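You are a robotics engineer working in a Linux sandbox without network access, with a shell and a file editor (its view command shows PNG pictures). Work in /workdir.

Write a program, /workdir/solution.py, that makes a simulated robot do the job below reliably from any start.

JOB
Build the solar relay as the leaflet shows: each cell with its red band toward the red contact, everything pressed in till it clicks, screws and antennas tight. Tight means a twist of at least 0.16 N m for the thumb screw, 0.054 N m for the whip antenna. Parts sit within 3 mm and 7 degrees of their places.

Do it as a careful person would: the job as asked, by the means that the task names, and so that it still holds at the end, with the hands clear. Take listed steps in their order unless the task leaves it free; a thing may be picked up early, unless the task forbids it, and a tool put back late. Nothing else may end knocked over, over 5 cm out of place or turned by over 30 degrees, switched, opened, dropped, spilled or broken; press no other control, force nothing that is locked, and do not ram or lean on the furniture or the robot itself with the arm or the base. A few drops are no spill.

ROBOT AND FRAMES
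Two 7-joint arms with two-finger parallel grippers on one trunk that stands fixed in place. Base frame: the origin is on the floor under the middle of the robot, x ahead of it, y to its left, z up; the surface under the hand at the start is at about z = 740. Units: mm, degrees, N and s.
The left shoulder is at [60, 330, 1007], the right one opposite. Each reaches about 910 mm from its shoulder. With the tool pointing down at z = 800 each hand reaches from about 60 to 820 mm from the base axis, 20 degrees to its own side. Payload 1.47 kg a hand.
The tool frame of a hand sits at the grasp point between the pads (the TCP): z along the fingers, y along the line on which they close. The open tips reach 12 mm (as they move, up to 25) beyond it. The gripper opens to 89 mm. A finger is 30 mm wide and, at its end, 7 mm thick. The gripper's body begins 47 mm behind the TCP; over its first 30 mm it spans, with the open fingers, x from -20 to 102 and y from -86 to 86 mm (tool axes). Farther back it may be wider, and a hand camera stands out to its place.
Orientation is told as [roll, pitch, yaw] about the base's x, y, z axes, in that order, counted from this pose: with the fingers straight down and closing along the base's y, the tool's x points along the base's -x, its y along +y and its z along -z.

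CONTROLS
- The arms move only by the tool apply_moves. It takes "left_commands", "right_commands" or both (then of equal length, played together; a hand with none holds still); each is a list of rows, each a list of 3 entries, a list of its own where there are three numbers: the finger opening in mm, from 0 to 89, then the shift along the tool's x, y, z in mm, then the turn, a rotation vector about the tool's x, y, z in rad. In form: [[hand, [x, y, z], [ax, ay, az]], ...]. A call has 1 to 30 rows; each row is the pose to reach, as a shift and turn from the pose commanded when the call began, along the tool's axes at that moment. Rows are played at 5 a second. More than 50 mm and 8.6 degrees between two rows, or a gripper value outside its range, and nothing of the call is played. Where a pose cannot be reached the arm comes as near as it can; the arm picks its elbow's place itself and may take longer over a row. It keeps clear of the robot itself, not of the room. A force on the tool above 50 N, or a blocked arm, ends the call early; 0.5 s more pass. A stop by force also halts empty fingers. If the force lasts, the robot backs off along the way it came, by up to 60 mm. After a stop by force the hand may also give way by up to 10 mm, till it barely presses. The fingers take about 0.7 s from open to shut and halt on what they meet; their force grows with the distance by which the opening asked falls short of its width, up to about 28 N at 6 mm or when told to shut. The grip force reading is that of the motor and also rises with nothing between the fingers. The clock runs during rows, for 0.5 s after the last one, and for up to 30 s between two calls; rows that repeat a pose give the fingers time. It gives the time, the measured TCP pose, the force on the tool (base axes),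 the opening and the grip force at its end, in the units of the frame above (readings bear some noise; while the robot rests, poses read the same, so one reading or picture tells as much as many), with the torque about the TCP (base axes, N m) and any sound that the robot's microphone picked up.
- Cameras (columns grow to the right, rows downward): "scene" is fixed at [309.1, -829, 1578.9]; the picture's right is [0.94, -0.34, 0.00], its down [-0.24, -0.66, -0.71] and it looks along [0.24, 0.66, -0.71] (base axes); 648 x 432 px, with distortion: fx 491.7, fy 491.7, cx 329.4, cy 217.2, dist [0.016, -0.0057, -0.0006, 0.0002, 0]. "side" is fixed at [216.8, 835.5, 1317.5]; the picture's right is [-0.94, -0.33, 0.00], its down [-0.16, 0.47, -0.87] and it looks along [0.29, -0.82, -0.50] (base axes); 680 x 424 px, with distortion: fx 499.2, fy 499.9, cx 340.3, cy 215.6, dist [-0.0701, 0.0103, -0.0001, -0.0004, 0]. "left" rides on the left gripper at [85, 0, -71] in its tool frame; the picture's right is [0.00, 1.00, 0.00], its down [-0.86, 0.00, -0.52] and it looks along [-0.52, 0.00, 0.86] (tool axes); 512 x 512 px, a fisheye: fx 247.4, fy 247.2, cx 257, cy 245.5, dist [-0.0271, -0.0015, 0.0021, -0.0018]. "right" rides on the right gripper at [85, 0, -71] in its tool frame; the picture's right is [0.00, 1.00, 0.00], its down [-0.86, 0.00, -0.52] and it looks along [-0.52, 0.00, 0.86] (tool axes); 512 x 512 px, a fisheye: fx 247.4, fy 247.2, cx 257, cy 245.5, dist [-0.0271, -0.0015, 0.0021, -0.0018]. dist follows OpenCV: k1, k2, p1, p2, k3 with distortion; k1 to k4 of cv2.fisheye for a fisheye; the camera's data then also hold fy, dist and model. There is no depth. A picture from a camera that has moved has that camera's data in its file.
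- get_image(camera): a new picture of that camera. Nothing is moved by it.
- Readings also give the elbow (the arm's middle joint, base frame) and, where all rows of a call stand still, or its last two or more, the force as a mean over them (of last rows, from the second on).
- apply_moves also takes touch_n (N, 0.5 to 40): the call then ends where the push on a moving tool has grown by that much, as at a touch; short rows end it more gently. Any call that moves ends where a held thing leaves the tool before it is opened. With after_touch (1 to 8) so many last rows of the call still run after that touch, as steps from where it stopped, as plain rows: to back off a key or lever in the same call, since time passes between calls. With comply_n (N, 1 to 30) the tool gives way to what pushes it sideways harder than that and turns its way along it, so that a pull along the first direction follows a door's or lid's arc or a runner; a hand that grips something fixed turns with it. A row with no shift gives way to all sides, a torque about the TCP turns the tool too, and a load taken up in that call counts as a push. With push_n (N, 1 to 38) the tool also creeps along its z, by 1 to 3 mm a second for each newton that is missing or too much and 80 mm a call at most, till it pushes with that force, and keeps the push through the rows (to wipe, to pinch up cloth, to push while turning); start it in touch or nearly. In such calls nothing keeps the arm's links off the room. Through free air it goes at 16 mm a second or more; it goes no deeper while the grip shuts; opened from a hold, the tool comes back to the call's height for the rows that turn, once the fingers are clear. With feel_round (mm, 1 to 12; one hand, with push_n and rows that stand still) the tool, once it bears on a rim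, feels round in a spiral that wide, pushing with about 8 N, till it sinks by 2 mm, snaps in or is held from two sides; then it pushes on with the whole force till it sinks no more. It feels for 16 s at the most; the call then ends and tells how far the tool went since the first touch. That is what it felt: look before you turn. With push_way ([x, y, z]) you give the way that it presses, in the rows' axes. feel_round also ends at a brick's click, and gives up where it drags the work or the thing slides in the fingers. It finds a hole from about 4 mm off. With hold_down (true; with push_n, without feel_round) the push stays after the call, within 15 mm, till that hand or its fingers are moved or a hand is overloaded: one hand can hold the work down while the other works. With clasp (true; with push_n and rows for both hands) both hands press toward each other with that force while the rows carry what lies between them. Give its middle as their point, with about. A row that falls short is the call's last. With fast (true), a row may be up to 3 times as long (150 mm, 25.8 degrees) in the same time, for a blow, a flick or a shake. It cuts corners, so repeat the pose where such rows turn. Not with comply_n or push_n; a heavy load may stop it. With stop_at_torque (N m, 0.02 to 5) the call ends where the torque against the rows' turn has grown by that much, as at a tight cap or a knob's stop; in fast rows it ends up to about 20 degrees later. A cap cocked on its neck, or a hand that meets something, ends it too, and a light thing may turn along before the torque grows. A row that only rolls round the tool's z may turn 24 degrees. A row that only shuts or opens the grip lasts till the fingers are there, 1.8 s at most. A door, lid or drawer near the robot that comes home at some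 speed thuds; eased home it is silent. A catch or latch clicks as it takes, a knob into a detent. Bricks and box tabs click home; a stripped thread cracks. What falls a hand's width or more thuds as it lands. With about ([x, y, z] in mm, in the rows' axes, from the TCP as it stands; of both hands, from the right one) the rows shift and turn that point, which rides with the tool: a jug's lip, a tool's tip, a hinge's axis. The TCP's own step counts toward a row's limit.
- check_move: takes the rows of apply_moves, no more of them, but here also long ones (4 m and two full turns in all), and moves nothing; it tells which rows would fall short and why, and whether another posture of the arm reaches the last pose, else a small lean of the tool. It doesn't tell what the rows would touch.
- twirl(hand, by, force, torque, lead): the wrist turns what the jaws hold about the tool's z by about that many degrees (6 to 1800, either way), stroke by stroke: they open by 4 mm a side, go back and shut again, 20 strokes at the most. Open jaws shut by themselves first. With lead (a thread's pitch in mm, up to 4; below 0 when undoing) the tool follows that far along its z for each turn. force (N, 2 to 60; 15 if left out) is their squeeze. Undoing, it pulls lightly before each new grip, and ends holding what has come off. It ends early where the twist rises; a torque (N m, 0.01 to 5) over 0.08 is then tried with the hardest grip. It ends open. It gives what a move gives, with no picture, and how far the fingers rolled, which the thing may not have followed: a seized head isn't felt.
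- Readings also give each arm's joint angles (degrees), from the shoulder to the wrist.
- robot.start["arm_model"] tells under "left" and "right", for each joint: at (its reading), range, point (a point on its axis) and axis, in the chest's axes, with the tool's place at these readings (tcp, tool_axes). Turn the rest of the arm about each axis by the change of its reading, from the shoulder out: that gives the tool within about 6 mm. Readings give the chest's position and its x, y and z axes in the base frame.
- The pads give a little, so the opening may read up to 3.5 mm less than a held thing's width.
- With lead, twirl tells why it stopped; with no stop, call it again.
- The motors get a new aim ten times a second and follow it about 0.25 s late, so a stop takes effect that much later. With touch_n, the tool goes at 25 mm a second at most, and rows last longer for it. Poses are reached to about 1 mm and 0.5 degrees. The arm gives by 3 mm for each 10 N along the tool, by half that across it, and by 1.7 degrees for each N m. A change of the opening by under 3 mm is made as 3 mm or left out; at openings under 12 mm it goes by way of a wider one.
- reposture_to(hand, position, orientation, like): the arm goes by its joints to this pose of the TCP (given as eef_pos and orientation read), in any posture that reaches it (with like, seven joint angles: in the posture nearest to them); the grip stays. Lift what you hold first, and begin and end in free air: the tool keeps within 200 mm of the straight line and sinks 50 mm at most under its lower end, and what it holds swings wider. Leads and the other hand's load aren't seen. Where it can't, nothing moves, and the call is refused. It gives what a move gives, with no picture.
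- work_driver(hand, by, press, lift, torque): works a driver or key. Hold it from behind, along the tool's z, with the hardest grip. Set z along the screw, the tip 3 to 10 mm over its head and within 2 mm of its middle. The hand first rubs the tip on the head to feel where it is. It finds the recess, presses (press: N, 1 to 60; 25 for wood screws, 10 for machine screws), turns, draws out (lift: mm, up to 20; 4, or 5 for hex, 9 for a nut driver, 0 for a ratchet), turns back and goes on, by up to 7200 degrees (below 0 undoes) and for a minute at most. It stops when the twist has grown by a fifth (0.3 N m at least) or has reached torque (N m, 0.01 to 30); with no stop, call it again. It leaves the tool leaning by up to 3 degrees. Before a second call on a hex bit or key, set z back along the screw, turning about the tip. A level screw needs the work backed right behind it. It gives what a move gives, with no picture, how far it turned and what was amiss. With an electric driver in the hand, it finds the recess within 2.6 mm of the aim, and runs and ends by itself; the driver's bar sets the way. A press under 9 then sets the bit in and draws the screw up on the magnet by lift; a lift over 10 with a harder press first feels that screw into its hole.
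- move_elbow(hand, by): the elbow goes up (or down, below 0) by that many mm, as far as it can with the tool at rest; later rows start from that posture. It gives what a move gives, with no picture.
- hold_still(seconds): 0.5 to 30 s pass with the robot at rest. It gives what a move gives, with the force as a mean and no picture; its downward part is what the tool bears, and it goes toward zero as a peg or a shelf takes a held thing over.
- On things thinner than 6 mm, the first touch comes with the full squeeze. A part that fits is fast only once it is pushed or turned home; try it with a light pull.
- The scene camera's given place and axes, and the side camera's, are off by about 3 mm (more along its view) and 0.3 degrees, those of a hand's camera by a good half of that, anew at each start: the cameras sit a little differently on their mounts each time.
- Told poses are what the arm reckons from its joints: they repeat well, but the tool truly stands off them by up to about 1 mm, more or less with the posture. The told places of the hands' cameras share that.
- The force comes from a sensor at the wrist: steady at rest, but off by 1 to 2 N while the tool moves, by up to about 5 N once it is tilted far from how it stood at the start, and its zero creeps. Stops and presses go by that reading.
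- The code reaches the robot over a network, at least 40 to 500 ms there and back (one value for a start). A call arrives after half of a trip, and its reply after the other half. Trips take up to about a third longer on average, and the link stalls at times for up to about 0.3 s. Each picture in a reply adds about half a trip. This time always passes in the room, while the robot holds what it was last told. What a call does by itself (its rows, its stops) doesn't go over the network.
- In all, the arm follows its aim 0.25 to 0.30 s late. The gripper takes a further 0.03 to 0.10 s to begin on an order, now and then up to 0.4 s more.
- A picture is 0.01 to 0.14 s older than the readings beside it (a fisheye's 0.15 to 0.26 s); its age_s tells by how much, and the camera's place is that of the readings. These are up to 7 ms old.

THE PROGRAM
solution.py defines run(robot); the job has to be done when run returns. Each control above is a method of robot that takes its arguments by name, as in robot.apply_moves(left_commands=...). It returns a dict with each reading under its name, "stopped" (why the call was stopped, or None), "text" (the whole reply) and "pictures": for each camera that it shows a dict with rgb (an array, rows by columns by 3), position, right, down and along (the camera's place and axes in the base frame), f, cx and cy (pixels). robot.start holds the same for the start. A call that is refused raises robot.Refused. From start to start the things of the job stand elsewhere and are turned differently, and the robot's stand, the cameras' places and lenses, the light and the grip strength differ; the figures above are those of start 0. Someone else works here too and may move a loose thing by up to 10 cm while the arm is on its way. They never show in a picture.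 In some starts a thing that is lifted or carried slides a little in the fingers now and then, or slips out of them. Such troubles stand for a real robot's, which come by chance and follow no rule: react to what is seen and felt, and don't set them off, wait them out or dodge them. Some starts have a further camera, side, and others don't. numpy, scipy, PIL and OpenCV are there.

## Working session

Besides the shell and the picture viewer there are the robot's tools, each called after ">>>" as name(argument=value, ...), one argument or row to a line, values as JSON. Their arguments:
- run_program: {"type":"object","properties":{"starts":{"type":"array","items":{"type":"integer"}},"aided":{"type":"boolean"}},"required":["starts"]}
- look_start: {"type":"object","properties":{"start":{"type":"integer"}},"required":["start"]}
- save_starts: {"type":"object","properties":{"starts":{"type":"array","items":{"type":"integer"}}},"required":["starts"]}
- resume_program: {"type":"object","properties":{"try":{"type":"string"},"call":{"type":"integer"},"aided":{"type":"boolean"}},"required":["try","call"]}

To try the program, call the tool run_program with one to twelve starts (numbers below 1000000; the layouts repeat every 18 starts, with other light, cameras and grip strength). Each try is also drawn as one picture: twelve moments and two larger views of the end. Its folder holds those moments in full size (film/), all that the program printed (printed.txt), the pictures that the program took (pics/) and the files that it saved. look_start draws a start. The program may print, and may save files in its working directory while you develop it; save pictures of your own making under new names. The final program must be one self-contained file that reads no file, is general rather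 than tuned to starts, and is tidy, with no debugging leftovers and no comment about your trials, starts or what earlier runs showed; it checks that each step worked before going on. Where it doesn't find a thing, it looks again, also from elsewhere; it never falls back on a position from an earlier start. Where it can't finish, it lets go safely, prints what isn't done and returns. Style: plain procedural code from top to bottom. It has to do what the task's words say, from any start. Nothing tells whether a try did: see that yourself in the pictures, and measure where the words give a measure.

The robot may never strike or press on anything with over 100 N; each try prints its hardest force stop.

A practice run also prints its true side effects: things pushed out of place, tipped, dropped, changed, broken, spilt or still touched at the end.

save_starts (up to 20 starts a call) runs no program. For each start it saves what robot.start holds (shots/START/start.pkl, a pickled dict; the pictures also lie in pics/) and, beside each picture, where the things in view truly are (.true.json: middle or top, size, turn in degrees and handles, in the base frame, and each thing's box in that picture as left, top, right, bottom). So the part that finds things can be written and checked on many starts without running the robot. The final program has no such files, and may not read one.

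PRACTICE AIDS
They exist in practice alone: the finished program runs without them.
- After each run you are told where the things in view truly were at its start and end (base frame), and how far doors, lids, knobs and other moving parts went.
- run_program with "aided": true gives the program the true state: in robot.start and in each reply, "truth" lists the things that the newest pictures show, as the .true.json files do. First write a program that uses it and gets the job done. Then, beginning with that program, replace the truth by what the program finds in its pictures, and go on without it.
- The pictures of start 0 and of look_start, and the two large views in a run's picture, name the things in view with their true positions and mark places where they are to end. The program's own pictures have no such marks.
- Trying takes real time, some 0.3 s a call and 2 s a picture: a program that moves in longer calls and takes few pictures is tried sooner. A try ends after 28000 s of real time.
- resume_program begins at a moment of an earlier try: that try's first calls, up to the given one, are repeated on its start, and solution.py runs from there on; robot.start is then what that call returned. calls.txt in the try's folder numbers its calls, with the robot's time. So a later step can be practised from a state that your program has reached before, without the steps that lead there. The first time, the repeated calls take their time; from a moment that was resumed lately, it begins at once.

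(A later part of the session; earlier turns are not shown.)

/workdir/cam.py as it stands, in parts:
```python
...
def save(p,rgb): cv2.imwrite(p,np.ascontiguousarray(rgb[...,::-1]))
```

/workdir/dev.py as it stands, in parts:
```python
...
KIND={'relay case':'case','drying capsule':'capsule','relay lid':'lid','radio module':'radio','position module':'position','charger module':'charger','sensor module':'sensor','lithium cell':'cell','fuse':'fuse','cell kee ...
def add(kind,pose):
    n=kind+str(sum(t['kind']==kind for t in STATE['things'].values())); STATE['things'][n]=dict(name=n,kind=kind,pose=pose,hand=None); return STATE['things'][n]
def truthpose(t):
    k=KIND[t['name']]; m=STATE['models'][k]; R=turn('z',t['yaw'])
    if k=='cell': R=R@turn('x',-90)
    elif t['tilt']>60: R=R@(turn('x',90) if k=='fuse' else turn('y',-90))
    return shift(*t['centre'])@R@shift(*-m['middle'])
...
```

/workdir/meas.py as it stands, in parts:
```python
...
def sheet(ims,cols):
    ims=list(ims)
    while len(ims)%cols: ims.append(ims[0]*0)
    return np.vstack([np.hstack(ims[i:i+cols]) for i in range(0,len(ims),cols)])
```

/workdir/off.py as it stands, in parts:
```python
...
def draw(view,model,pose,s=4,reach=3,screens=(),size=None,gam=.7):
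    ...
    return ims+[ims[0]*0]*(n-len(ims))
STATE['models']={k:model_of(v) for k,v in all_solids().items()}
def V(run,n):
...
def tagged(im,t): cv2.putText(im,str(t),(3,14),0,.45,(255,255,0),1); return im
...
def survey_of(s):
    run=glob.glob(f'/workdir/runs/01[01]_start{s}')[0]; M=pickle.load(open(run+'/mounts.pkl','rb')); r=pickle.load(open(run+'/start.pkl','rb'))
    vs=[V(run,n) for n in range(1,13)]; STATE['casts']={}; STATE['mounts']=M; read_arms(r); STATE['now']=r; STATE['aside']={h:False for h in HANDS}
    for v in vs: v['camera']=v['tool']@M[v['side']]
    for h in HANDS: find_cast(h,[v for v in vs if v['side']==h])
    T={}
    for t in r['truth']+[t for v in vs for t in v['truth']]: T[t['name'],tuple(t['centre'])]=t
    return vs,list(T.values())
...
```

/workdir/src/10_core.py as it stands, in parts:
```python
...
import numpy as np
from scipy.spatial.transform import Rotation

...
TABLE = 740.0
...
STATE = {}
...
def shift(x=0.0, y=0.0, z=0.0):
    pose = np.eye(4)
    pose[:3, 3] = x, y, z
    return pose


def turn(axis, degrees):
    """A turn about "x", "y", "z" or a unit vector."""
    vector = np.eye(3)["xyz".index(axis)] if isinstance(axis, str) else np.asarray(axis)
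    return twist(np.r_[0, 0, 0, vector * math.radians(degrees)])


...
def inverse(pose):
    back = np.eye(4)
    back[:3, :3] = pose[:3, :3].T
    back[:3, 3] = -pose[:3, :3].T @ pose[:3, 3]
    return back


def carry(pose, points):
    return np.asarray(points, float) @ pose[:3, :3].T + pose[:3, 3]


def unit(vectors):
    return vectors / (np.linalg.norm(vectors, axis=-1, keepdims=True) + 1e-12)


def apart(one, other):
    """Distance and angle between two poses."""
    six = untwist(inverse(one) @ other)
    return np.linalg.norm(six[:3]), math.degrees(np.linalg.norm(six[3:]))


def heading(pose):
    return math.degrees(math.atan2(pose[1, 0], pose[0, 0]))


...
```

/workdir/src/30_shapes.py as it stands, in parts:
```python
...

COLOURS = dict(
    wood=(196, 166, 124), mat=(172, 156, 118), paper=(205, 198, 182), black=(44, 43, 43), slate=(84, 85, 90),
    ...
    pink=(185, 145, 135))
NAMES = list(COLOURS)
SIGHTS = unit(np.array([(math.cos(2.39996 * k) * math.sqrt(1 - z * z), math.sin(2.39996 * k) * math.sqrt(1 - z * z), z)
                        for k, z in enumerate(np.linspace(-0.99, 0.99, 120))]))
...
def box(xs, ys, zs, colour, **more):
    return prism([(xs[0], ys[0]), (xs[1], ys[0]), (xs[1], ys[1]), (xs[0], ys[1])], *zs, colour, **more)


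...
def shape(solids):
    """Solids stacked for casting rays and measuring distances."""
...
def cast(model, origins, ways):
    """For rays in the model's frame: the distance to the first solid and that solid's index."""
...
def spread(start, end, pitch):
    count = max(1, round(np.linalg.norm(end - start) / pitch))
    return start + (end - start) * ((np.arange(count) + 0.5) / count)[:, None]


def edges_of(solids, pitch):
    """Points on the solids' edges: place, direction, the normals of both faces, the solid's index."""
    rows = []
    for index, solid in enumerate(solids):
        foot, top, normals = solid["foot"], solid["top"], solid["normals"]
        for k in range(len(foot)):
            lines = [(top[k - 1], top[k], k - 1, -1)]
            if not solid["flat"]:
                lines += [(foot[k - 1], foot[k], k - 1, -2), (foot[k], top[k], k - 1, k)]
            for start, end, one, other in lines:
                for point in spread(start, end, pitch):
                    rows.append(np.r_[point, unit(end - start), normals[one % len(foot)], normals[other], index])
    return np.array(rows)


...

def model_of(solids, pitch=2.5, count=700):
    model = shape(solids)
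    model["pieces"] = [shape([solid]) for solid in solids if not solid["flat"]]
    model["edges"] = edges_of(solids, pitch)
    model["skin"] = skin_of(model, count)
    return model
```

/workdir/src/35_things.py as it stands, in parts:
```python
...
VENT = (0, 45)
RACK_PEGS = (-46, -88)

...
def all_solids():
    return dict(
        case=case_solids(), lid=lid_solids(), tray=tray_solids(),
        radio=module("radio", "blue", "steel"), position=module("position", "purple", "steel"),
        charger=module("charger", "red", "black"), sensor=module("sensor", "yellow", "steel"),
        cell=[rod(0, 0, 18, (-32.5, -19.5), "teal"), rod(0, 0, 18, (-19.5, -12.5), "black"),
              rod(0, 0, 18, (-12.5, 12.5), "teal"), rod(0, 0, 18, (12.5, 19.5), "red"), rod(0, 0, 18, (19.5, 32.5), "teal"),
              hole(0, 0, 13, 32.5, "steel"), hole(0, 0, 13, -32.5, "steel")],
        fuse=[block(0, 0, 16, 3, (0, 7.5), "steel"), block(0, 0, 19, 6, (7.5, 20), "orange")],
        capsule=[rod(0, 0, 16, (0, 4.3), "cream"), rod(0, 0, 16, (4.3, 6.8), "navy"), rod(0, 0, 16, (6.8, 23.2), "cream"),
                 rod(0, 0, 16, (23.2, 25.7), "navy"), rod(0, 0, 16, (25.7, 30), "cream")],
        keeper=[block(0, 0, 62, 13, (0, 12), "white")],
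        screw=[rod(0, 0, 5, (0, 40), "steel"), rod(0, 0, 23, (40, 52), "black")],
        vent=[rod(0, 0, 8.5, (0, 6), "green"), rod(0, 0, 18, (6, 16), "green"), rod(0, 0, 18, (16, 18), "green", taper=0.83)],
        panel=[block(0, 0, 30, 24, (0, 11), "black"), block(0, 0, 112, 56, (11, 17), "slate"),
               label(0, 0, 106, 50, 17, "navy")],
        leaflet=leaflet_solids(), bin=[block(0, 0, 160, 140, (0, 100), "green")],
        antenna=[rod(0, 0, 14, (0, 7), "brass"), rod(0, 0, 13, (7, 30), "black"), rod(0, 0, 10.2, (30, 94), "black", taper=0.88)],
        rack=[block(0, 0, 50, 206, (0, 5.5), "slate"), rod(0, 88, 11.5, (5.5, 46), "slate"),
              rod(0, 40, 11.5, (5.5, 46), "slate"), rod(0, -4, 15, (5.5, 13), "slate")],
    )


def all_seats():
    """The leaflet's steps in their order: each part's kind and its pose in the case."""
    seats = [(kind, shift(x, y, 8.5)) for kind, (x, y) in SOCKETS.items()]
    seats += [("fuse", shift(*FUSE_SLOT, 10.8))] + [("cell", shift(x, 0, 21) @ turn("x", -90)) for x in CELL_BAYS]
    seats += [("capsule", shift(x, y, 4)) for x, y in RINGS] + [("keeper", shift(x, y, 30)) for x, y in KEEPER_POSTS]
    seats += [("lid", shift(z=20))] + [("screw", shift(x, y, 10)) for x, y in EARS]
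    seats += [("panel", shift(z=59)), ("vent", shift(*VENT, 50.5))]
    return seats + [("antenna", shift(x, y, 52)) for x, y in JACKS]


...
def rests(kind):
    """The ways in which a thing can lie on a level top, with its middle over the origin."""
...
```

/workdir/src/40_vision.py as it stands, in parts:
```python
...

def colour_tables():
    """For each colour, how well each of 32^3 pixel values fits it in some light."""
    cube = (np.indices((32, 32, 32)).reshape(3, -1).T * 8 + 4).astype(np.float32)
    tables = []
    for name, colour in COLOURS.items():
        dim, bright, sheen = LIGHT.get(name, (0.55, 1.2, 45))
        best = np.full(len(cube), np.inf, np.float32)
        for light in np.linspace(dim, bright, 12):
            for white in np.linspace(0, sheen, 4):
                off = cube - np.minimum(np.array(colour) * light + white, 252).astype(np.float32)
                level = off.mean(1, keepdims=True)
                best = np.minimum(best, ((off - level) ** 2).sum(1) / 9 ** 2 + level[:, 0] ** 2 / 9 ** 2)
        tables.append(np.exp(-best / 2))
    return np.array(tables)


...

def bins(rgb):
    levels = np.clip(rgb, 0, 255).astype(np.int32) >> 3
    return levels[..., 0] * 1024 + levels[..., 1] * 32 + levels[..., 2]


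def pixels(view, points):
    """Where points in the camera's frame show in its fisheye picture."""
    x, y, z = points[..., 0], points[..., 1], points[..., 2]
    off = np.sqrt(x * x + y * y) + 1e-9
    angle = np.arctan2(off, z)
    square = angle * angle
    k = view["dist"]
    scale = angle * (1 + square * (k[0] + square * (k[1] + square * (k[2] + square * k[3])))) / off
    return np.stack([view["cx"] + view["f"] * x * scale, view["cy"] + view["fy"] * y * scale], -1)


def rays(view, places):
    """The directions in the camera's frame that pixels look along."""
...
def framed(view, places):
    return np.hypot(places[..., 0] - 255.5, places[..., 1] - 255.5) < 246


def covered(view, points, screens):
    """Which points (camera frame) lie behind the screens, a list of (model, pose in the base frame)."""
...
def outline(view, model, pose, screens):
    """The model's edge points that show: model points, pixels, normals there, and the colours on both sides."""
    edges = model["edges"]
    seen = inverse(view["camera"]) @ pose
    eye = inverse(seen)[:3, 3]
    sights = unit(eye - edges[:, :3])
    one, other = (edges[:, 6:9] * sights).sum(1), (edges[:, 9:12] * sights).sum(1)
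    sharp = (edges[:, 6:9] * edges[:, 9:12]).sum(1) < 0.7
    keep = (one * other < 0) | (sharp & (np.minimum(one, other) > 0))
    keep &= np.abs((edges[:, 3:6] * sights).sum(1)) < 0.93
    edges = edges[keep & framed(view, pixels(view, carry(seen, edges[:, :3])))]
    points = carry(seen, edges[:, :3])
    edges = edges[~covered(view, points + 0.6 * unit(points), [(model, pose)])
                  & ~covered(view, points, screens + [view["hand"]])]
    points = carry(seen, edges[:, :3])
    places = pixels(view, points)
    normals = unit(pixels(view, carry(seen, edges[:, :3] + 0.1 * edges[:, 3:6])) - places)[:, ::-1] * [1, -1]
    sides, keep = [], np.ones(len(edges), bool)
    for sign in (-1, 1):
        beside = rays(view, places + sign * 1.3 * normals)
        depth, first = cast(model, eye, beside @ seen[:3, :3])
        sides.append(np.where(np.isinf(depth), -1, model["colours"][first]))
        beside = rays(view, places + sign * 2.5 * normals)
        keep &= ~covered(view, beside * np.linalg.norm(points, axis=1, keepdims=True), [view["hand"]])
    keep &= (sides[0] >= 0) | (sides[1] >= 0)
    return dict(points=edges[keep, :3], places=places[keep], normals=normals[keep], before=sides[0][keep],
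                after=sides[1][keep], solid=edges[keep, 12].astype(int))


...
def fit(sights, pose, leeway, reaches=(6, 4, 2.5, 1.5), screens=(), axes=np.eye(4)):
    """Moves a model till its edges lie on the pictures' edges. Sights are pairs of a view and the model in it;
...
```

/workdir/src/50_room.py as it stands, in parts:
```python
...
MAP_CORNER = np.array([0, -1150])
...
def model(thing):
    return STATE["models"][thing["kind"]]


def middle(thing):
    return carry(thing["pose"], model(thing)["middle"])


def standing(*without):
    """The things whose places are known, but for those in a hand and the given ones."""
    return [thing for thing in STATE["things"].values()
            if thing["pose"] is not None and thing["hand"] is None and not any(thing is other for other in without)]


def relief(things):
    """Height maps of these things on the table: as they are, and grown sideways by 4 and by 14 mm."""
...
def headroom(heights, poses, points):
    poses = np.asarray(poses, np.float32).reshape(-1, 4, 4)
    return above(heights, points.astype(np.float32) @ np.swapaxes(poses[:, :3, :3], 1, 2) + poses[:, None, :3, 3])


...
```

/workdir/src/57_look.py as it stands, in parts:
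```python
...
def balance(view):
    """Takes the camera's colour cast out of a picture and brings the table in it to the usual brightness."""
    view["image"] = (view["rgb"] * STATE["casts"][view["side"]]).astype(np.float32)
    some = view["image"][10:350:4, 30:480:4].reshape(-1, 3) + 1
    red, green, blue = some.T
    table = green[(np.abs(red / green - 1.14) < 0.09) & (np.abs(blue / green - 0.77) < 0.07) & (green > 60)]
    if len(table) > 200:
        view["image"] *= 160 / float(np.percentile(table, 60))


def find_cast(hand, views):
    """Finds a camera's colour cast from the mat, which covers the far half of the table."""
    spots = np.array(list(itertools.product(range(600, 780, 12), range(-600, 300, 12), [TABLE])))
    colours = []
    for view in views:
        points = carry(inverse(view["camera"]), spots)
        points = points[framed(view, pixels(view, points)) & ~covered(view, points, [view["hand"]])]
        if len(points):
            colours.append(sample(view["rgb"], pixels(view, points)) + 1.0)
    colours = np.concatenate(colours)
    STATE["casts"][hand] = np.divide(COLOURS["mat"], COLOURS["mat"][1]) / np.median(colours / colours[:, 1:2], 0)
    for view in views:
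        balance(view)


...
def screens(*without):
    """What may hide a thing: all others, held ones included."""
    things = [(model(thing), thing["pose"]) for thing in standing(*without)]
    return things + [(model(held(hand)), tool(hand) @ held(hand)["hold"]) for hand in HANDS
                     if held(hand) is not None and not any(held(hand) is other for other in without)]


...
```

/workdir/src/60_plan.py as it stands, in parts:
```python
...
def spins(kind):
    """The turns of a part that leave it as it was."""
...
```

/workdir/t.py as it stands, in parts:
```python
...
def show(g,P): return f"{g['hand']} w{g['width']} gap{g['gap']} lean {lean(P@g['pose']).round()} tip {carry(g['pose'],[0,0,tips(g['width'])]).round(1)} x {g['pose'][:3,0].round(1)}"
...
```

```bash
cd /workdir && python - <<'E'
s=open('src/30_shapes.py').read()
a=s.index('COLOURS = dict('); b=s.index('NAMES = list(COLOURS)')
s=s[:a]+'''# Each colour with the least and most light on it, and the most white sheen.
COLOURS = dict(
    mat=((168, 156, 127), 0.5, 1.2, 0), paper=((208, 204, 194), 0.7, 1.15, 0), black=((48, 47, 45), 0.3, 1.5, 0),
    slate=((80, 80, 83), 0.4, 1.4, 0), grey=((138, 141, 138), 0.72, 1.25, 0), steel=((172, 166, 155), 0.35, 1.45, 0),
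    white=((218, 214, 202), 0.4, 1.1, 0), cream=((222, 214, 188), 0.3, 1.1, 0), brass=((190, 140, 55), 0.25, 1.3, 25),
    yellow=((160, 138, 42), 0.5, 1.15, 75), orange=((212, 120, 55), 0.28, 1.1, 45), red=((150, 40, 36), 0.35, 1.25, 75),
    purple=((66, 38, 84), 0.55, 1.25, 80), blue=((38, 58, 100), 0.55, 1.2, 80), navy=((45, 54, 100), 0.6, 1.2, 70),
    teal=((58, 142, 138), 0.35, 1.1, 35), green=((52, 104, 48), 0.35, 1.2, 35), board=((35, 92, 58), 0.5, 1.15, 75),
    pink=((140, 112, 105), 0.6, 1.4, 0))
'''+s[b:]
s=s.replace('''def model_of(solids, pitch=2.5, count=700):''','''def strew(weights, count):
    """Indices that follow the weights evenly."""
    return np.searchsorted(np.cumsum(weights), (np.arange(count) + 0.5) / count * weights.sum())


def facing(edges, sights):
    """Which edge points lie on an outline or a crease, seen from these directions."""
    one, other = (edges[:, 6:9] * sights).sum(1), (edges[:, 9:12] * sights).sum(1)
    sharp = (edges[:, 6:9] * edges[:, 9:12]).sum(1) < 0.7
    return (((one * other < 0) | (sharp & (np.minimum(one, other) > 0)))
            & (np.abs((edges[:, 3:6] * sights).sum(1)) < 0.93))


def looks_of(model):
    """For every sight a few points of the skin, of the edges and just along them; and the area and length they stand for."""
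    count, skin = int(np.clip(2.5 * model["radius"], 56, 220)), model["skin"]
    looks = dict(points=[], colours=[], area=skin["shown"].sum(1), length=[])
    for sight, shown in zip(SIGHTS, skin["shown"]):
        edges = model["edges"][facing(model["edges"], sight)]
        edges = edges[np.isinf(cast(model, edges[:, :3] + 0.7 * sight, sight[None])[0])]
        lengths = edges[:, 13] * np.linalg.norm(np.cross(edges[:, 3:6], sight), axis=1)
        on_skin, edges = strew(shown, count), edges[strew(lengths, count)]
        looks["points"].append(np.r_[skin["points"][on_skin], edges[:, :3], edges[:, :3] + edges[:, 3:6]])
        looks["colours"].append(skin["colours"][on_skin])
        looks["length"].append(lengths.sum())
    return {key: np.array(values, int if key == "colours" else np.float32) for key, values in looks.items()}


def model_of(solids, pitch=2.5, count=900):''')
s=s.replace('''    """Points on the solids' edges: place, direction, the normals of both faces, the solid's index."""''','''    """Points on the solids' edges: place, direction, the normals of both faces, the solid's index, a length."""''')
s=s.replace('''                for point in spread(start, end, pitch):
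                    rows.append(np.r_[point, unit(end - start), normals[one % len(foot)], normals[other], index])''','''                points = spread(start, end, pitch)
                rest = np.r_[unit(end - start), normals[one % len(foot)], normals[other], index,
                             np.linalg.norm(end - start) / len(points)]
                rows.append(np.c_[points, np.tile(rest, (len(points), 1))])''').replace("    return np.array(rows)\n","    return np.concatenate(rows)\n")
open('src/30_shapes.py','w').write(s)
s=open('src/40_vision.py').read()
a=s.index('def colour_tables'); b=s.index('def bins')
s=s[:a]+'''def colour_tables():
    """For each colour, how well each of 32^3 pixel values fits it in some light."""
    cube = (np.indices((32, 32, 32)).reshape(3, -1).T * 8 + 4).astype(np.float32)
    tables = []
    for colour, dim, bright, sheen in COLOURS.values():
        best = np.full(len(cube), np.inf, np.float32)
        for light, white in itertools.product(np.linspace(dim, bright, 14), np.linspace(0, sheen, 5 if sheen else 1)):
            off = cube - np.minimum(np.array(colour) * light + white * np.array([1, 0.97, 0.9]), 252).astype(np.float32)
            level = off.mean(1, keepdims=True)
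            best = np.minimum(best, ((off - level) ** 2).sum(1) / 8 ** 2 + level[:, 0] ** 2 / 10 ** 2)
        tables.append(np.exp(-best / 2))
    return np.array(tables)


'''+s[b:]
a=s.index('    sights = unit(eye - edges'); b=s.index('    points = carry(seen, edges[:, :3])')
s=s[:a]+'''    edges = edges[facing(edges, unit(eye - edges[:, :3])) & framed(view, pixels(view, carry(seen, edges[:, :3])))]
'''+s[b:]
s=s.replace('''    k = view["dist"]
    scale''','''    k = [float(value) for value in view["dist"]]
    scale''').replace('''np.stack([view["cx"] + view["f"] * x * scale, view["cy"] + view["fy"] * y * scale], -1)''','''np.stack([float(view["cx"]) + float(view["f"]) * x * scale, float(view["cy"]) + float(view["fy"]) * y * scale], -1)''')
open('src/40_vision.py','w').write(s)
s=open('src/57_look.py').read()
s=s.replace('np.divide(COLOURS["mat"], COLOURS["mat"][1])','np.divide(COLOURS["mat"][0], 156)').replace("red / green - 1.14","red / green - 1.11").replace("blue / green - 0.77","blue / green - 0.81")
open('src/57_look.py','w').write(s)
s=open('src/35_things.py').read()
s=s.replace('(4.3, 6.8), "navy"','(4.3, 6.8), "slate"').replace('(23.2, 25.7), "navy"','(23.2, 25.7), "slate"')
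s=s.replace('shift(x, 0, 21) @','shift(x, 0, 17) @').replace('shift(x, y, 30)) for x, y in KEEPER','shift(x, y, 27)) for x, y in KEEPER')
open('src/35_things.py','w').write(s)
E
cat > src/58_search.py <<'E'


# ---------------------------------------------------------------- searching the pictures

FIELD = np.stack(np.meshgrid(np.arange(280, 980, 4.0), np.arange(-840, 520, 4.0), indexing="ij"), -1)
TUMBLES = Rotation.random(700, random_state=1).as_matrix()


def layer(view, shown, pose):
    """How far a shape lies along each ray of a half-size picture."""
    local = inverse(pose) @ view["camera"]
    ways, depth = view["rays"] @ local[:3, :3].T, np.full(256 * 256, np.inf, np.float32)

    def meeting_ball(piece, among):
        centre = piece["middle"] - local[:3, 3]
        reach = centre @ centre - piece["radius"] ** 2
        return among if reach < 0 else among[ways[among] @ centre > math.sqrt(reach)]

    near = meeting_ball(shown, np.arange(len(ways)))
    for piece in shown.get("pieces", [shown]):
        some = meeting_ball(piece, near)
        if len(some):
            depth[some] = np.minimum(depth[some], cast(piece, local[:3, 3], ways[some])[0])
    return depth.reshape(256, 256)


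def prepare(view):
    """Adds to a view its rays, the grain of its edges, and where the hand and the table top show."""
    places = np.indices((256, 256))[::-1].reshape(2, -1).T * 2 + 0.5
    view["rays"] = rays(view, places)
    smooth = cv2.GaussianBlur(view["image"], (0, 0), 0.7)
    across, down = (cv2.Sobel(smooth, -1, *axis) / (4 + smooth.mean(2, keepdims=True) / 30) for axis in ((1, 0), (0, 1)))
    grain = np.dstack([(down ** 2 - across ** 2).sum(2), -2 * (across * down).sum(2)])
    grain /= (across ** 2 + down ** 2).sum(2, keepdims=True) + 12 ** 2
    view["grain"] = cv2.GaussianBlur(grain, (0, 0), 0.8).reshape(-1, 2)
    view["bins"] = bins(view["image"])
    blind = np.isfinite(layer(view, *view["hand"])) | ~framed(view, places).reshape(256, 256)
    view["blind"] = cv2.dilate(blind.astype(np.uint8), np.ones((3, 3), np.uint8)) > 0
    top = shape([box(FIELD[[0, -1], 0, 0], FIELD[0, [0, -1], 1], (TABLE - 1, TABLE), "mat")])
    view["table"], view["layers"] = layer(view, top, np.eye(4)), {}


def evidence(view, thing):
    """What each pixel says for the thing's colours, against those of whatever else is known to show there;
    and how far each ray is free."""
    if "rays" not in view:
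        prepare(view)
    layers = [np.full((256, 256), 5000, np.float32), view["table"]]
    for other in standing(thing):
        key = other["name"], other["pose"].tobytes()
        if key not in view["layers"]:
            view["layers"][key] = layer(view, model(other), other["pose"])
        layers.append(view["layers"][key])
    owners, depth = np.argmin(layers, 0), np.where(view["blind"], 0, np.min(layers, 0))
    owners[view["blind"]] = 0
    owners, depth = (np.repeat(np.repeat(half, 2, 0), 2, 1) for half in (owners, depth))
    usual = np.empty((512, 512), np.float32)
    for owner in np.flatnonzero(np.bincount(owners.ravel())):
        own = view["bins"][owners == owner]
        counts = ndimage.gaussian_filter(np.bincount(own, minlength=32 ** 3).reshape(32, 32, 32).astype(np.float32), 0.7)
        usual[owners == owner] = counts.ravel()[own] / (len(own) + 30) + 2e-6
    says = np.zeros((len(NAMES), 512, 512), np.float32)
    for colour in np.unique(model(thing)["skin"]["colours"]):
        doubt, table = 0.55 if NAMES[colour] == "steel" else 0.15, STATE["tables"][colour]
        odds = doubt + (1 - doubt) * table[view["bins"]] / table.sum() / usual
        says[colour] = cv2.GaussianBlur(np.minimum(np.log(odds), 2.2), (0, 0), 0.6)
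    return dict(view=view, says=says.reshape(len(NAMES), -1), depth=depth.ravel())


def cells_of(sight, points):
    """The pixels of points in the camera's frame, their numbers, and whether the points show there."""
    places = pixels(sight["view"], points)
    rounded = np.clip(places + 0.5, 0, 511).astype(np.int32)
    cells = rounded[..., 1] * 512 + rounded[..., 0]
    return places, cells, (points * points).sum(-1) < (sight["depth"][cells] + 4) ** 2


def rate(thing, sights, poses):
    """How well the thing at each pose explains the colours and edges in the sights; about 1 is a good match."""
    looks, count = model(thing)["looks"], model(thing)["looks"]["colours"].shape[1]
    scores, seen_share = np.zeros(len(poses)), np.zeros(len(poses))
    for sight in sights:
        seen = (inverse(sight["view"]["camera"]) @ poses).astype(np.float32)
        eyes = -np.einsum("nji,nj->ni", seen[:, :3, :3], seen[:, :3, 3]) - model(thing)["middle"]
        nearest = (eyes @ SIGHTS.T).argmax(1)
        places, cells, shows = cells_of(sight, looks["points"][nearest] @ np.swapaxes(seen[:, :3, :3], 1, 2) + seen[:, None, :3, 3])
        colour = (sight["says"][looks["colours"][nearest], cells[:, :count]] * shows[:, :count]).mean(1)
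        way = unit(places[:, 2 * count:] - places[:, count:2 * count])
        grain = sight["view"]["grain"][cells[:, count:2 * count]]
        edges = grain[..., 0] * (way[..., 0] ** 2 - way[..., 1] ** 2) + grain[..., 1] * 2 * way[..., 0] * way[..., 1]
        edges = ((edges - 0.12) * shows[:, count:2 * count]).mean(1)
        weight = 200 / np.linalg.norm(eyes, axis=1)
        scores += weight * (0.35 * colour * looks["area"][nearest] / looks["area"].mean()
                            + 1.6 * edges * looks["length"][nearest] / looks["length"].mean())
        seen_share += weight * (0.25 + 0.75 * shows.mean(1))
    return scores / (seen_share + 0.1)


def likely_spots(thing, sights, ground, around, count):
    """The places on the table where the thing's colours gather."""
    part = model(thing)
    cells = (FIELD - MAP_CORNER).astype(int)
    grid = np.dstack([FIELD, ground[cells[..., 0], cells[..., 1]] + rests(thing["kind"])[0][2] @ np.r_[part["middle"], 1]])
    colours, amounts = np.unique(part["looks"]["colours"][SIGHTS[:, 2] > -0.3], return_counts=True)
    sums, weights = np.zeros((len(colours),) + FIELD.shape[:2]), np.full(FIELD.shape[:2], 0.1)
    for sight in sights:
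        points = carry(inverse(sight["view"]["camera"]), grid).astype(np.float32)
        _, cells, shows = cells_of(sight, points)
        weight = shows * 300 ** 2 / (points * points).sum(-1)
        sums += np.maximum(sight["says"][colours[:, None, None], cells], 0) * weight
        weights += weight
    heat = sum(np.sqrt(amount * cv2.GaussianBlur(total / weights, (0, 0), part["radius"] / 9))
               for amount, total in zip(amounts, sums))
    heat *= np.linalg.norm(FIELD - around[0][:2], axis=2) < around[1]
    spots = []
    while len(spots) < count and heat.max() > 0:
        spots.append(grid[np.unravel_index(heat.argmax(), heat.shape)])
        heat[np.linalg.norm(FIELD - spots[-1][:2], axis=2) < 1.1 * part["radius"]] = 0
    return spots


def best_sights(sights, spot, count=4):
    """The nearest sights that show the surroundings of a spot."""
    ranked = []
    for sight in sights:
        points = carry(inverse(sight["view"]["camera"]), spot + 10 * SIGHTS[60::6])
        ranked.append(cells_of(sight, points)[2].mean() / np.linalg.norm(points[0]))
    return [sights[k] for k in np.argsort(ranked)[::-1][:count] if ranked[k] > 0.45 * max(ranked)]


def jiggled(poses, centre, shifts, turns, chance):
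    """The poses shifted at random, and turned at random about the thing's middle."""
    moved = poses.copy()
    moved[:, :3, :3] = Rotation.from_rotvec(chance.normal(size=(len(poses), 3)) * turns).as_matrix() @ poses[:, :3, :3]
    moved[:, :3, 3] += (poses - moved)[:, :3, :3] @ centre + chance.normal(size=(len(poses), 3)) * shifts
    return moved


def climb(judge, poses, centre, shifts, turns):
    """Improves the best of many poses by ever smaller random steps; gives the best pose and its score."""
    chance, scores = np.random.default_rng(0), judge(poses)
    for size, kept in zip(np.geomspace(1, 0.08, 16), np.geomspace(24, 3, 16).astype(int)):
        best = np.argsort(-scores)[:kept]
        tries = np.repeat(poses[best], 200 // len(best), 0)
        steps = size * chance.uniform(0.3, 1.3, (len(tries), 1))
        steps[::200 // len(best)] = 0
        tries = jiggled(tries, centre, steps * shifts, steps * turns, chance)
        rated = judge(tries).reshape(len(best), -1)
        poses, scores = tries.reshape(len(best), -1, 4, 4)[np.arange(len(best)), rated.argmax(1)], rated.max(1)
    return poses[scores.argmax()], scores.max()


def pose_at(thing, sights, spot, ground, tumbled):
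    """The best pose near a spot, either among those of rest or among all, and its score."""
    part, radius = model(thing), model(thing)["radius"]
    feet = np.r_[part["skin"]["points"][::8], part["corners"][::max(1, len(part["corners"]) // 60)]]

    def judge(poses):
        gaps = headroom(ground, poses, feet)
        poses[:, 2, 3] -= gaps - np.clip(gaps, -1, 2.5) if tumbled else gaps
        return rate(thing, sights, poses)

    if tumbled:
        poses = np.tile(np.eye(4), (len(TUMBLES), 1, 1))
        poses[:, :3, :3], poses[:, :3, 3] = TUMBLES, -TUMBLES @ part["middle"]
    else:
        poses = np.array([turn("z", yaw) @ rest for yaw in range(0, 360, 10) for rest in rests(thing["kind"])])
    poses = np.tile(shift(*spot[:2], TABLE) @ poses, (1500 // len(poses), 1, 1))
    poses = jiggled(poses, part["middle"], np.array([1, 1, 0]) * 0.2 * radius, 0, np.random.default_rng(0))
    step = 0.15 * radius + 1.5
    return climb(judge, poses, part["middle"], np.array([step, step, 2 * tumbled]), 0.25 * np.array([tumbled, tumbled, 1]))


def search(thing, views, around=((600, -150), 2000), count=4):
    """The thing's likeliest pose within a circle, by colours and edges in the views, and its score."""
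    sights = [evidence(view, thing) for view in views]
    ground = cv2.erode(relief(standing(thing))[0], np.ones((5, 5), np.uint8))
    best = dict(pose=None, score=0.0)
    for spot in likely_spots(thing, sights, ground, around, count):
        near = best_sights(sights, spot)
        for tumbled in (False, True)[:1 if thing["kind"] in FIXED else 2] if near else ():
            pose, score = pose_at(thing, near, spot, ground, tumbled)
            if score * (0.93 if tumbled else 1) > best["score"]:
                best = dict(pose=pose, score=score * (0.93 if tumbled else 1), tumbled=tumbled, sights=near)
    if best["pose"] is None:
        return None, 0.0
    tilt = 6 if best["tumbled"] else 0.7
    pose, _ = fit([(sight["view"], model(thing)) for sight in best["sights"]], best["pose"], [3, 3, 1, tilt, tilt, 6],
                  (4, 2.5, 1.5), screens(thing))
    return pose, best["score"]
E
sed -i 's/^from scipy.spatial/from scipy import ndimage\nfrom scipy.spatial/' src/10_core.py
sed -i 's/^RACK_PEGS = (-46, -88)/RACK_PEGS = (-46, -88)\nFIXED = ("leaflet", "bin", "case", "tray", "rack")/' src/35_things.py
cat >> src/35_things.py <<'E'


def all_models():
    models = {kind: model_of(solids) for kind, solids in all_solids().items()}
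    for each in models.values():
        each["looks"] = looks_of(each)
    return models
E
sed -i "s/{k:model_of(v) for k,v in all_solids().items()}/all_models()/" off.py dev.py
cat > t3.py <<'E'
from off import *
np.set_printoptions(suppress=True,linewidth=200,precision=2)
ORDER='leaflet bin case tray rack lid panel keeper keeper cell cell radio position charger sensor fuse vent capsule capsule screw screw'.split()
def error(th,T):
    c=[t for t in T if KIND[t['name']]==th['kind']]
    if not c: return f"{th['pose'][:3,3].round(1)} {heading(th['pose']):.1f} z{th['pose'][:3,2].round(2)}",False
    t=min(c,key=lambda t:np.linalg.norm(middle(th)-t['centre'])); d=middle(th)-t['centre']; P=truthpose(t)
    a=min(apart(th['pose']@s,P)[1] for s in spins(th['kind']))
    return f"d {d.round(1)} ang {a:.0f} tilt {t['tilt']}", np.linalg.norm(d)>3 or a>10
for s in map(int,sys.argv[2:]):
    vs,T=survey_of(s); STATE['things']={}; t0=time.time(); ims=[]; line=[]
    for k in ORDER:
        th=add(k,None); t=time.time(); th['pose'],sc=search(th,vs)
        if th['pose'] is None: print(s,k,'NONE'); continue
        e,bad=error(th,T); line.append(f'{k[:3]} {sc:.2f}')
        if bad or sys.argv[1]=='v' or k in sys.argv[1].split(','): print(s,k,round(sc,2),e,round(time.time()-t,1),'BAD' if bad else '')
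        v=min(vs,key=lambda v:np.linalg.norm(v['camera'][:3,3]-middle(th))+1000*covered(v,carry(inverse(v['camera']),[middle(th)]),[v['hand']])[0]+1000*(not framed(v,pixels(v,carry(inverse(v['camera']),middle(th))))))
        ims.append(tagged(draw(v,model(th),th['pose'],size=220),k))
    print(s,round(time.time()-t0),' '.join(line),flush=True); save(f'v/s{s}.png',sheet(ims,7))
    pickle.dump(STATE['things'],open(f'v/world{s}.pkl','wb'))
E
export OMP_NUM_THREADS=1 OPENBLAS_NUM_THREADS=1; time python t3.py v 6
```

```text
6 leaflet 0.68 [ 805.4 -192.2  741. ] 0.1 z[0.01 0.   1.  ] 2.6 
6 bin 0.49 [926.  252.1 740.3] -87.6 z[0.01 0.   1.  ] 1.2 
6 case 1.56 d [ 0.2  0.4 -0.4] ang 1 tilt 0 3.4 
6 tray 0.86 [566.1  66.  740. ] -0.7 z[0.01 0.   1.  ] 3.0 
6 rack 1.48 [ 690.6 -436.3  740.5] -2.0 z[ 0. -0.  1.] 2.9 
6 lid 0.7 d [ 0.5  0.4 -0.5] ang 0 tilt 0 4.5 
6 panel 1.63 [760.8 149.6 739.8] 53.3 z[-0.  0.  1.] 3.5 
6 keeper 1.61 d [0.1 0.2 1.3] ang 0 tilt 0 1.7 
6 keeper 0.67 d [ 371.4 -761.4   11.7] ang 157 tilt 0 1.5 BAD
6 cell 1.04 d [-0.  -0.2 -0.2] ang 1 tilt 0 2.3 
6 cell 0.97 d [-0.5 -0.6  0.1] ang 1 tilt 0 2.2 
6 radio 1.3 d [-0.1  0.5  1. ] ang 0 tilt 0 1.6 
6 position 1.35 d [-0.6 -1.   0.6] ang 0 tilt 0 1.7 
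6 charger 1.26 d [-0.2 -0.4 -0.8] ang 1 tilt 0 1.6 
6 sensor 1.35 d [ 0.3 -0.  -0.4] ang 1 tilt 0 1.7 
6 fuse 1.22 d [-0.8 -0.2 -0.3] ang 2 tilt 90 1.4 
6 vent 1.33 d [ 0.6  0.2 -0.4] ang 4 tilt 0 1.0 
6 capsule 0.64 d [283.3 -40.2   0.1] ang 50 tilt 0 1.7 BAD
6 capsule 0.63 d [270.2  31.5   0.6] ang 41 tilt 0 1.3 BAD
6 screw 0.64 d [230.  311.4  11.3] ang 58 tilt 90 1.3 BAD
6 screw 0.3 d [201.9 302.4  94.8] ang 125 tilt 90 1.4 BAD
6 44 lea 0.68 bin 0.49 cas 1.56 tra 0.86 rac 1.48 lid 0.70 pan 1.63 kee 1.61 kee 0.67 cel 1.04 cel 0.97 rad 1.30 pos 1.35 cha 1.26 sen 1.35 fus 1.22 ven 1.33 cap 0.64 cap 0.63 scr 0.64 scr 0.30
real	0m48.494s
user	0m45.217s
sys	0m1.257s
```

```bash
cd /workdir && ls && wc -l src/*.py *.py && cat src/10_core.py src/20_arm.py
```

```text
__pycache__
ba.py
ba2.py
base.py
build.sh
cam.py
cols.pkl
dev.py
ex.py
ex_mech.py
ex_survey.py
meas.py
mont.py
off.py
pics
runs
shots
six0r.npy
solution.py
src
start0
t.py
t2.py
t3.py
up.py
v
    83 src/10_core.py
    82 src/20_arm.py
   159 src/30_shapes.py
   180 src/35_things.py
   161 src/40_vision.py
    71 src/50_room.py
   147 src/55_motion.py
    70 src/57_look.py
   190 src/58_search.py
   252 src/60_plan.py
    32 ba.py
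    34 ba2.py
    32 base.py
    48 cam.py
    47 dev.py
    94 ex.py
    94 ex_mech.py
    16 ex_survey.py
    33 meas.py
    13 mont.py
    80 off.py
  1222 solution.py
    23 t.py
     9 t2.py
    20 t3.py
     8 up.py
  3200 total
"""Builds the solar relay of the leaflet. Lengths are in mm, angles in degrees, poses are 4x4 matrices."""
import functools
import itertools
import math
import time

import cv2
import numpy as np
from scipy import ndimage
from scipy.spatial.transform import Rotation

HANDS = ("right", "left")
TABLE = 740.0
UP = np.array([0.0, 0.0, 1.0])
STATE = {}


# ---------------------------------------------------------------- poses

def shift(x=0.0, y=0.0, z=0.0):
    pose = np.eye(4)
    pose[:3, 3] = x, y, z
    return pose


def turn(axis, degrees):
    """A turn about "x", "y", "z" or a unit vector."""
    vector = np.eye(3)["xyz".index(axis)] if isinstance(axis, str) else np.asarray(axis)
    return twist(np.r_[0, 0, 0, vector * math.radians(degrees)])


def twist(six):
    """The pose given by a shift and a rotation vector (rad)."""
    pose = shift(*six[:3])
    pose[:3, :3] = cv2.Rodrigues(np.array(six[3:], float))[0]
    return pose


def untwist(pose):
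    return np.r_[pose[:3, 3], Rotation.from_matrix(pose[:3, :3]).as_rotvec()]


def inverse(pose):
    back = np.eye(4)
    back[:3, :3] = pose[:3, :3].T
    back[:3, 3] = -pose[:3, :3].T @ pose[:3, 3]
    return back


def carry(pose, points):
    return np.asarray(points, float) @ pose[:3, :3].T + pose[:3, 3]


def unit(vectors):
    return vectors / (np.linalg.norm(vectors, axis=-1, keepdims=True) + 1e-12)


def apart(one, other):
    """Distance and angle between two poses."""
    six = untwist(inverse(one) @ other)
    return np.linalg.norm(six[:3]), math.degrees(np.linalg.norm(six[3:]))


def heading(pose):
    return math.degrees(math.atan2(pose[1, 0], pose[0, 0]))


def lifted(pose, height):
    return shift(z=height) @ pose


def between(start, end, count):
    """Evenly spaced poses along the straight way, the end included."""
    six = untwist(inverse(start) @ end)
    return np.array([start @ twist(six * (k + 1) / count) for k in range(count)])


def lean(poses):
    """How far tool poses lean from straight down."""
    return np.degrees(np.arccos(np.clip(-poses[..., 2, 2], -1, 1)))


DOWN = np.diag([-1.0, 1.0, -1.0, 1.0])


# ---------------------------------------------------------------- arm model

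def chain(hand, joints):
    """Tool poses, joint places and joint axes for rows of joint angles."""
    arm = STATE["arms"][hand]
    angles = np.radians(joints - arm["at"])
    frames = np.broadcast_to(np.eye(3), (len(joints), 3, 3))
    origins = np.zeros((len(joints), 3))
    places, axes = [], []
    for axis, point, angle in zip(arm["axis"], arm["point"], angles.T):
        places.append(frames @ point + origins)
        axes.append(frames @ axis)
        cross = np.cross(np.eye(3), axis)
        frames = frames @ (np.eye(3) + np.sin(angle)[:, None, None] * cross
                           + (1 - np.cos(angle))[:, None, None] * (cross @ cross))
        origins = places[-1] - frames @ point
    poses = np.tile(np.eye(4), (len(joints), 1, 1))
    poses[:, :3, :3] = frames @ arm["tool_axes"].T
    poses[:, :3, 3] = frames @ arm["tcp"] + origins
    return poses, np.stack(places, 1), np.stack(axes, 1)


def solve(hand, poses, swivel=0.0, seeds=None):
    """Elbow-up joint angles for tool poses, with the third joint at swivel; and whether each pose is met."""
    arm = STATE["arms"][hand]
    poses = np.asarray(poses)
    if seeds is None:
        wrists = poses[:, :3, 3] - 240 * poses[:, :3, 2] - arm["point"][0]
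        joints = np.tile([0.0, 30, swivel, 100, 0, 70, 0], (len(poses), 1))
        joints[:, 0] = np.degrees(np.arctan2(wrists[:, 1], wrists[:, 0])) * arm["axis"][0, 2]
        between = np.swapaxes(chain(hand, joints)[0][:, :3, :3], 1, 2) @ poses[:, :3, :3]
        joints[:, 6] = arm["roll"] * np.degrees(np.arctan2(between[:, 1, 0] - between[:, 0, 1],
                                                           between[:, 0, 0] + between[:, 1, 1]))
    else:
        joints = np.array(seeds, float)
    free = [0, 1, 3, 4, 5, 6]
    for _ in range(22):
        now, places, axes = chain(hand, joints)
        off = poses[:, :3, 3] - now[:, :3, 3]
        spin = Rotation.from_matrix(poses[:, :3, :3] @ np.swapaxes(now[:, :3, :3], 1, 2)).as_rotvec()
        miss = np.concatenate([off, 250 * spin], 1)
        if np.abs(miss).max() < 0.2:
            break
        slope = np.concatenate([np.cross(axes, now[:, None, :3, 3] - places), 250 * axes], 2)[:, free]
        step = np.linalg.solve(slope @ np.swapaxes(slope, 1, 2) + 100 * np.eye(6), slope @ miss[..., None])[..., 0]
        joints[:, free] += np.degrees(step) / np.maximum(1, np.abs(step).max(1, keepdims=True) / 0.5)
        joints[:, 3] = np.maximum(joints[:, 3], 22)
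    if seeds is None:
        joints[:, 6] = (joints[:, 6] + 180) % 360 - 180
    inside = ((joints > arm["range"][:, 0] + 7) & (joints < arm["range"][:, 1] - 7)).all(1)
    return joints, inside & (np.linalg.norm(miss, axis=1) < 1.5) & (joints[:, 3] > 28) & (joints[:, 5] > -5)


def postures(hand, poses):
    """For each tool pose the joint angles, and how awkward they are; infinite where it is out of reach."""
    poses = np.asarray(poses)
    joints, costs = np.zeros((len(poses), 7)), np.full(len(poses), np.inf)
    wrists = poses[:, :3, 3] - 260 * poses[:, :3, 2] - STATE["arms"][hand]["point"][0]
    left = (np.linalg.norm(wrists, axis=1) < 745) & (np.linalg.norm(wrists[:, :2], axis=1) > 170)
    for swivel in (0, 35, -35):
        if left.any():
            joints[left], met = solve(hand, poses[left], swivel)
            costs[left] = np.where(met, abs(swivel) / 35, np.inf)
            left &= np.isinf(costs) & (np.abs(joints[:, 6]) > 150)
    for spare in (joints[:, 3] - 28, joints[:, 5] + 5, 168 - np.abs(joints[:, 6]), 168 - np.abs(joints[:, 4])):
        costs += 2 * np.maximum(1 - spare / 22, 0) ** 2
    return joints, costs


def read_arms(start):
    chest = np.array(start["chest position"], float)
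    axes = np.array(start["chest axes"], float)
    STATE["arms"] = {}
    for hand in HANDS:
        told = {key: np.array(value, float) for key, value in start["arm_model"][hand].items()}
        arm = dict(at=told["at"], range=told["range"], axis=unit(told["axis"] @ axes),
                   point=told["point"] @ axes + chest, tcp=told["tcp"] @ axes + chest,
                   tool_axes=told["tool_axes"] @ axes)
        arm["roll"] = np.sign(arm["axis"][6] @ arm["tool_axes"][2])
        STATE["arms"][hand] = arm
```

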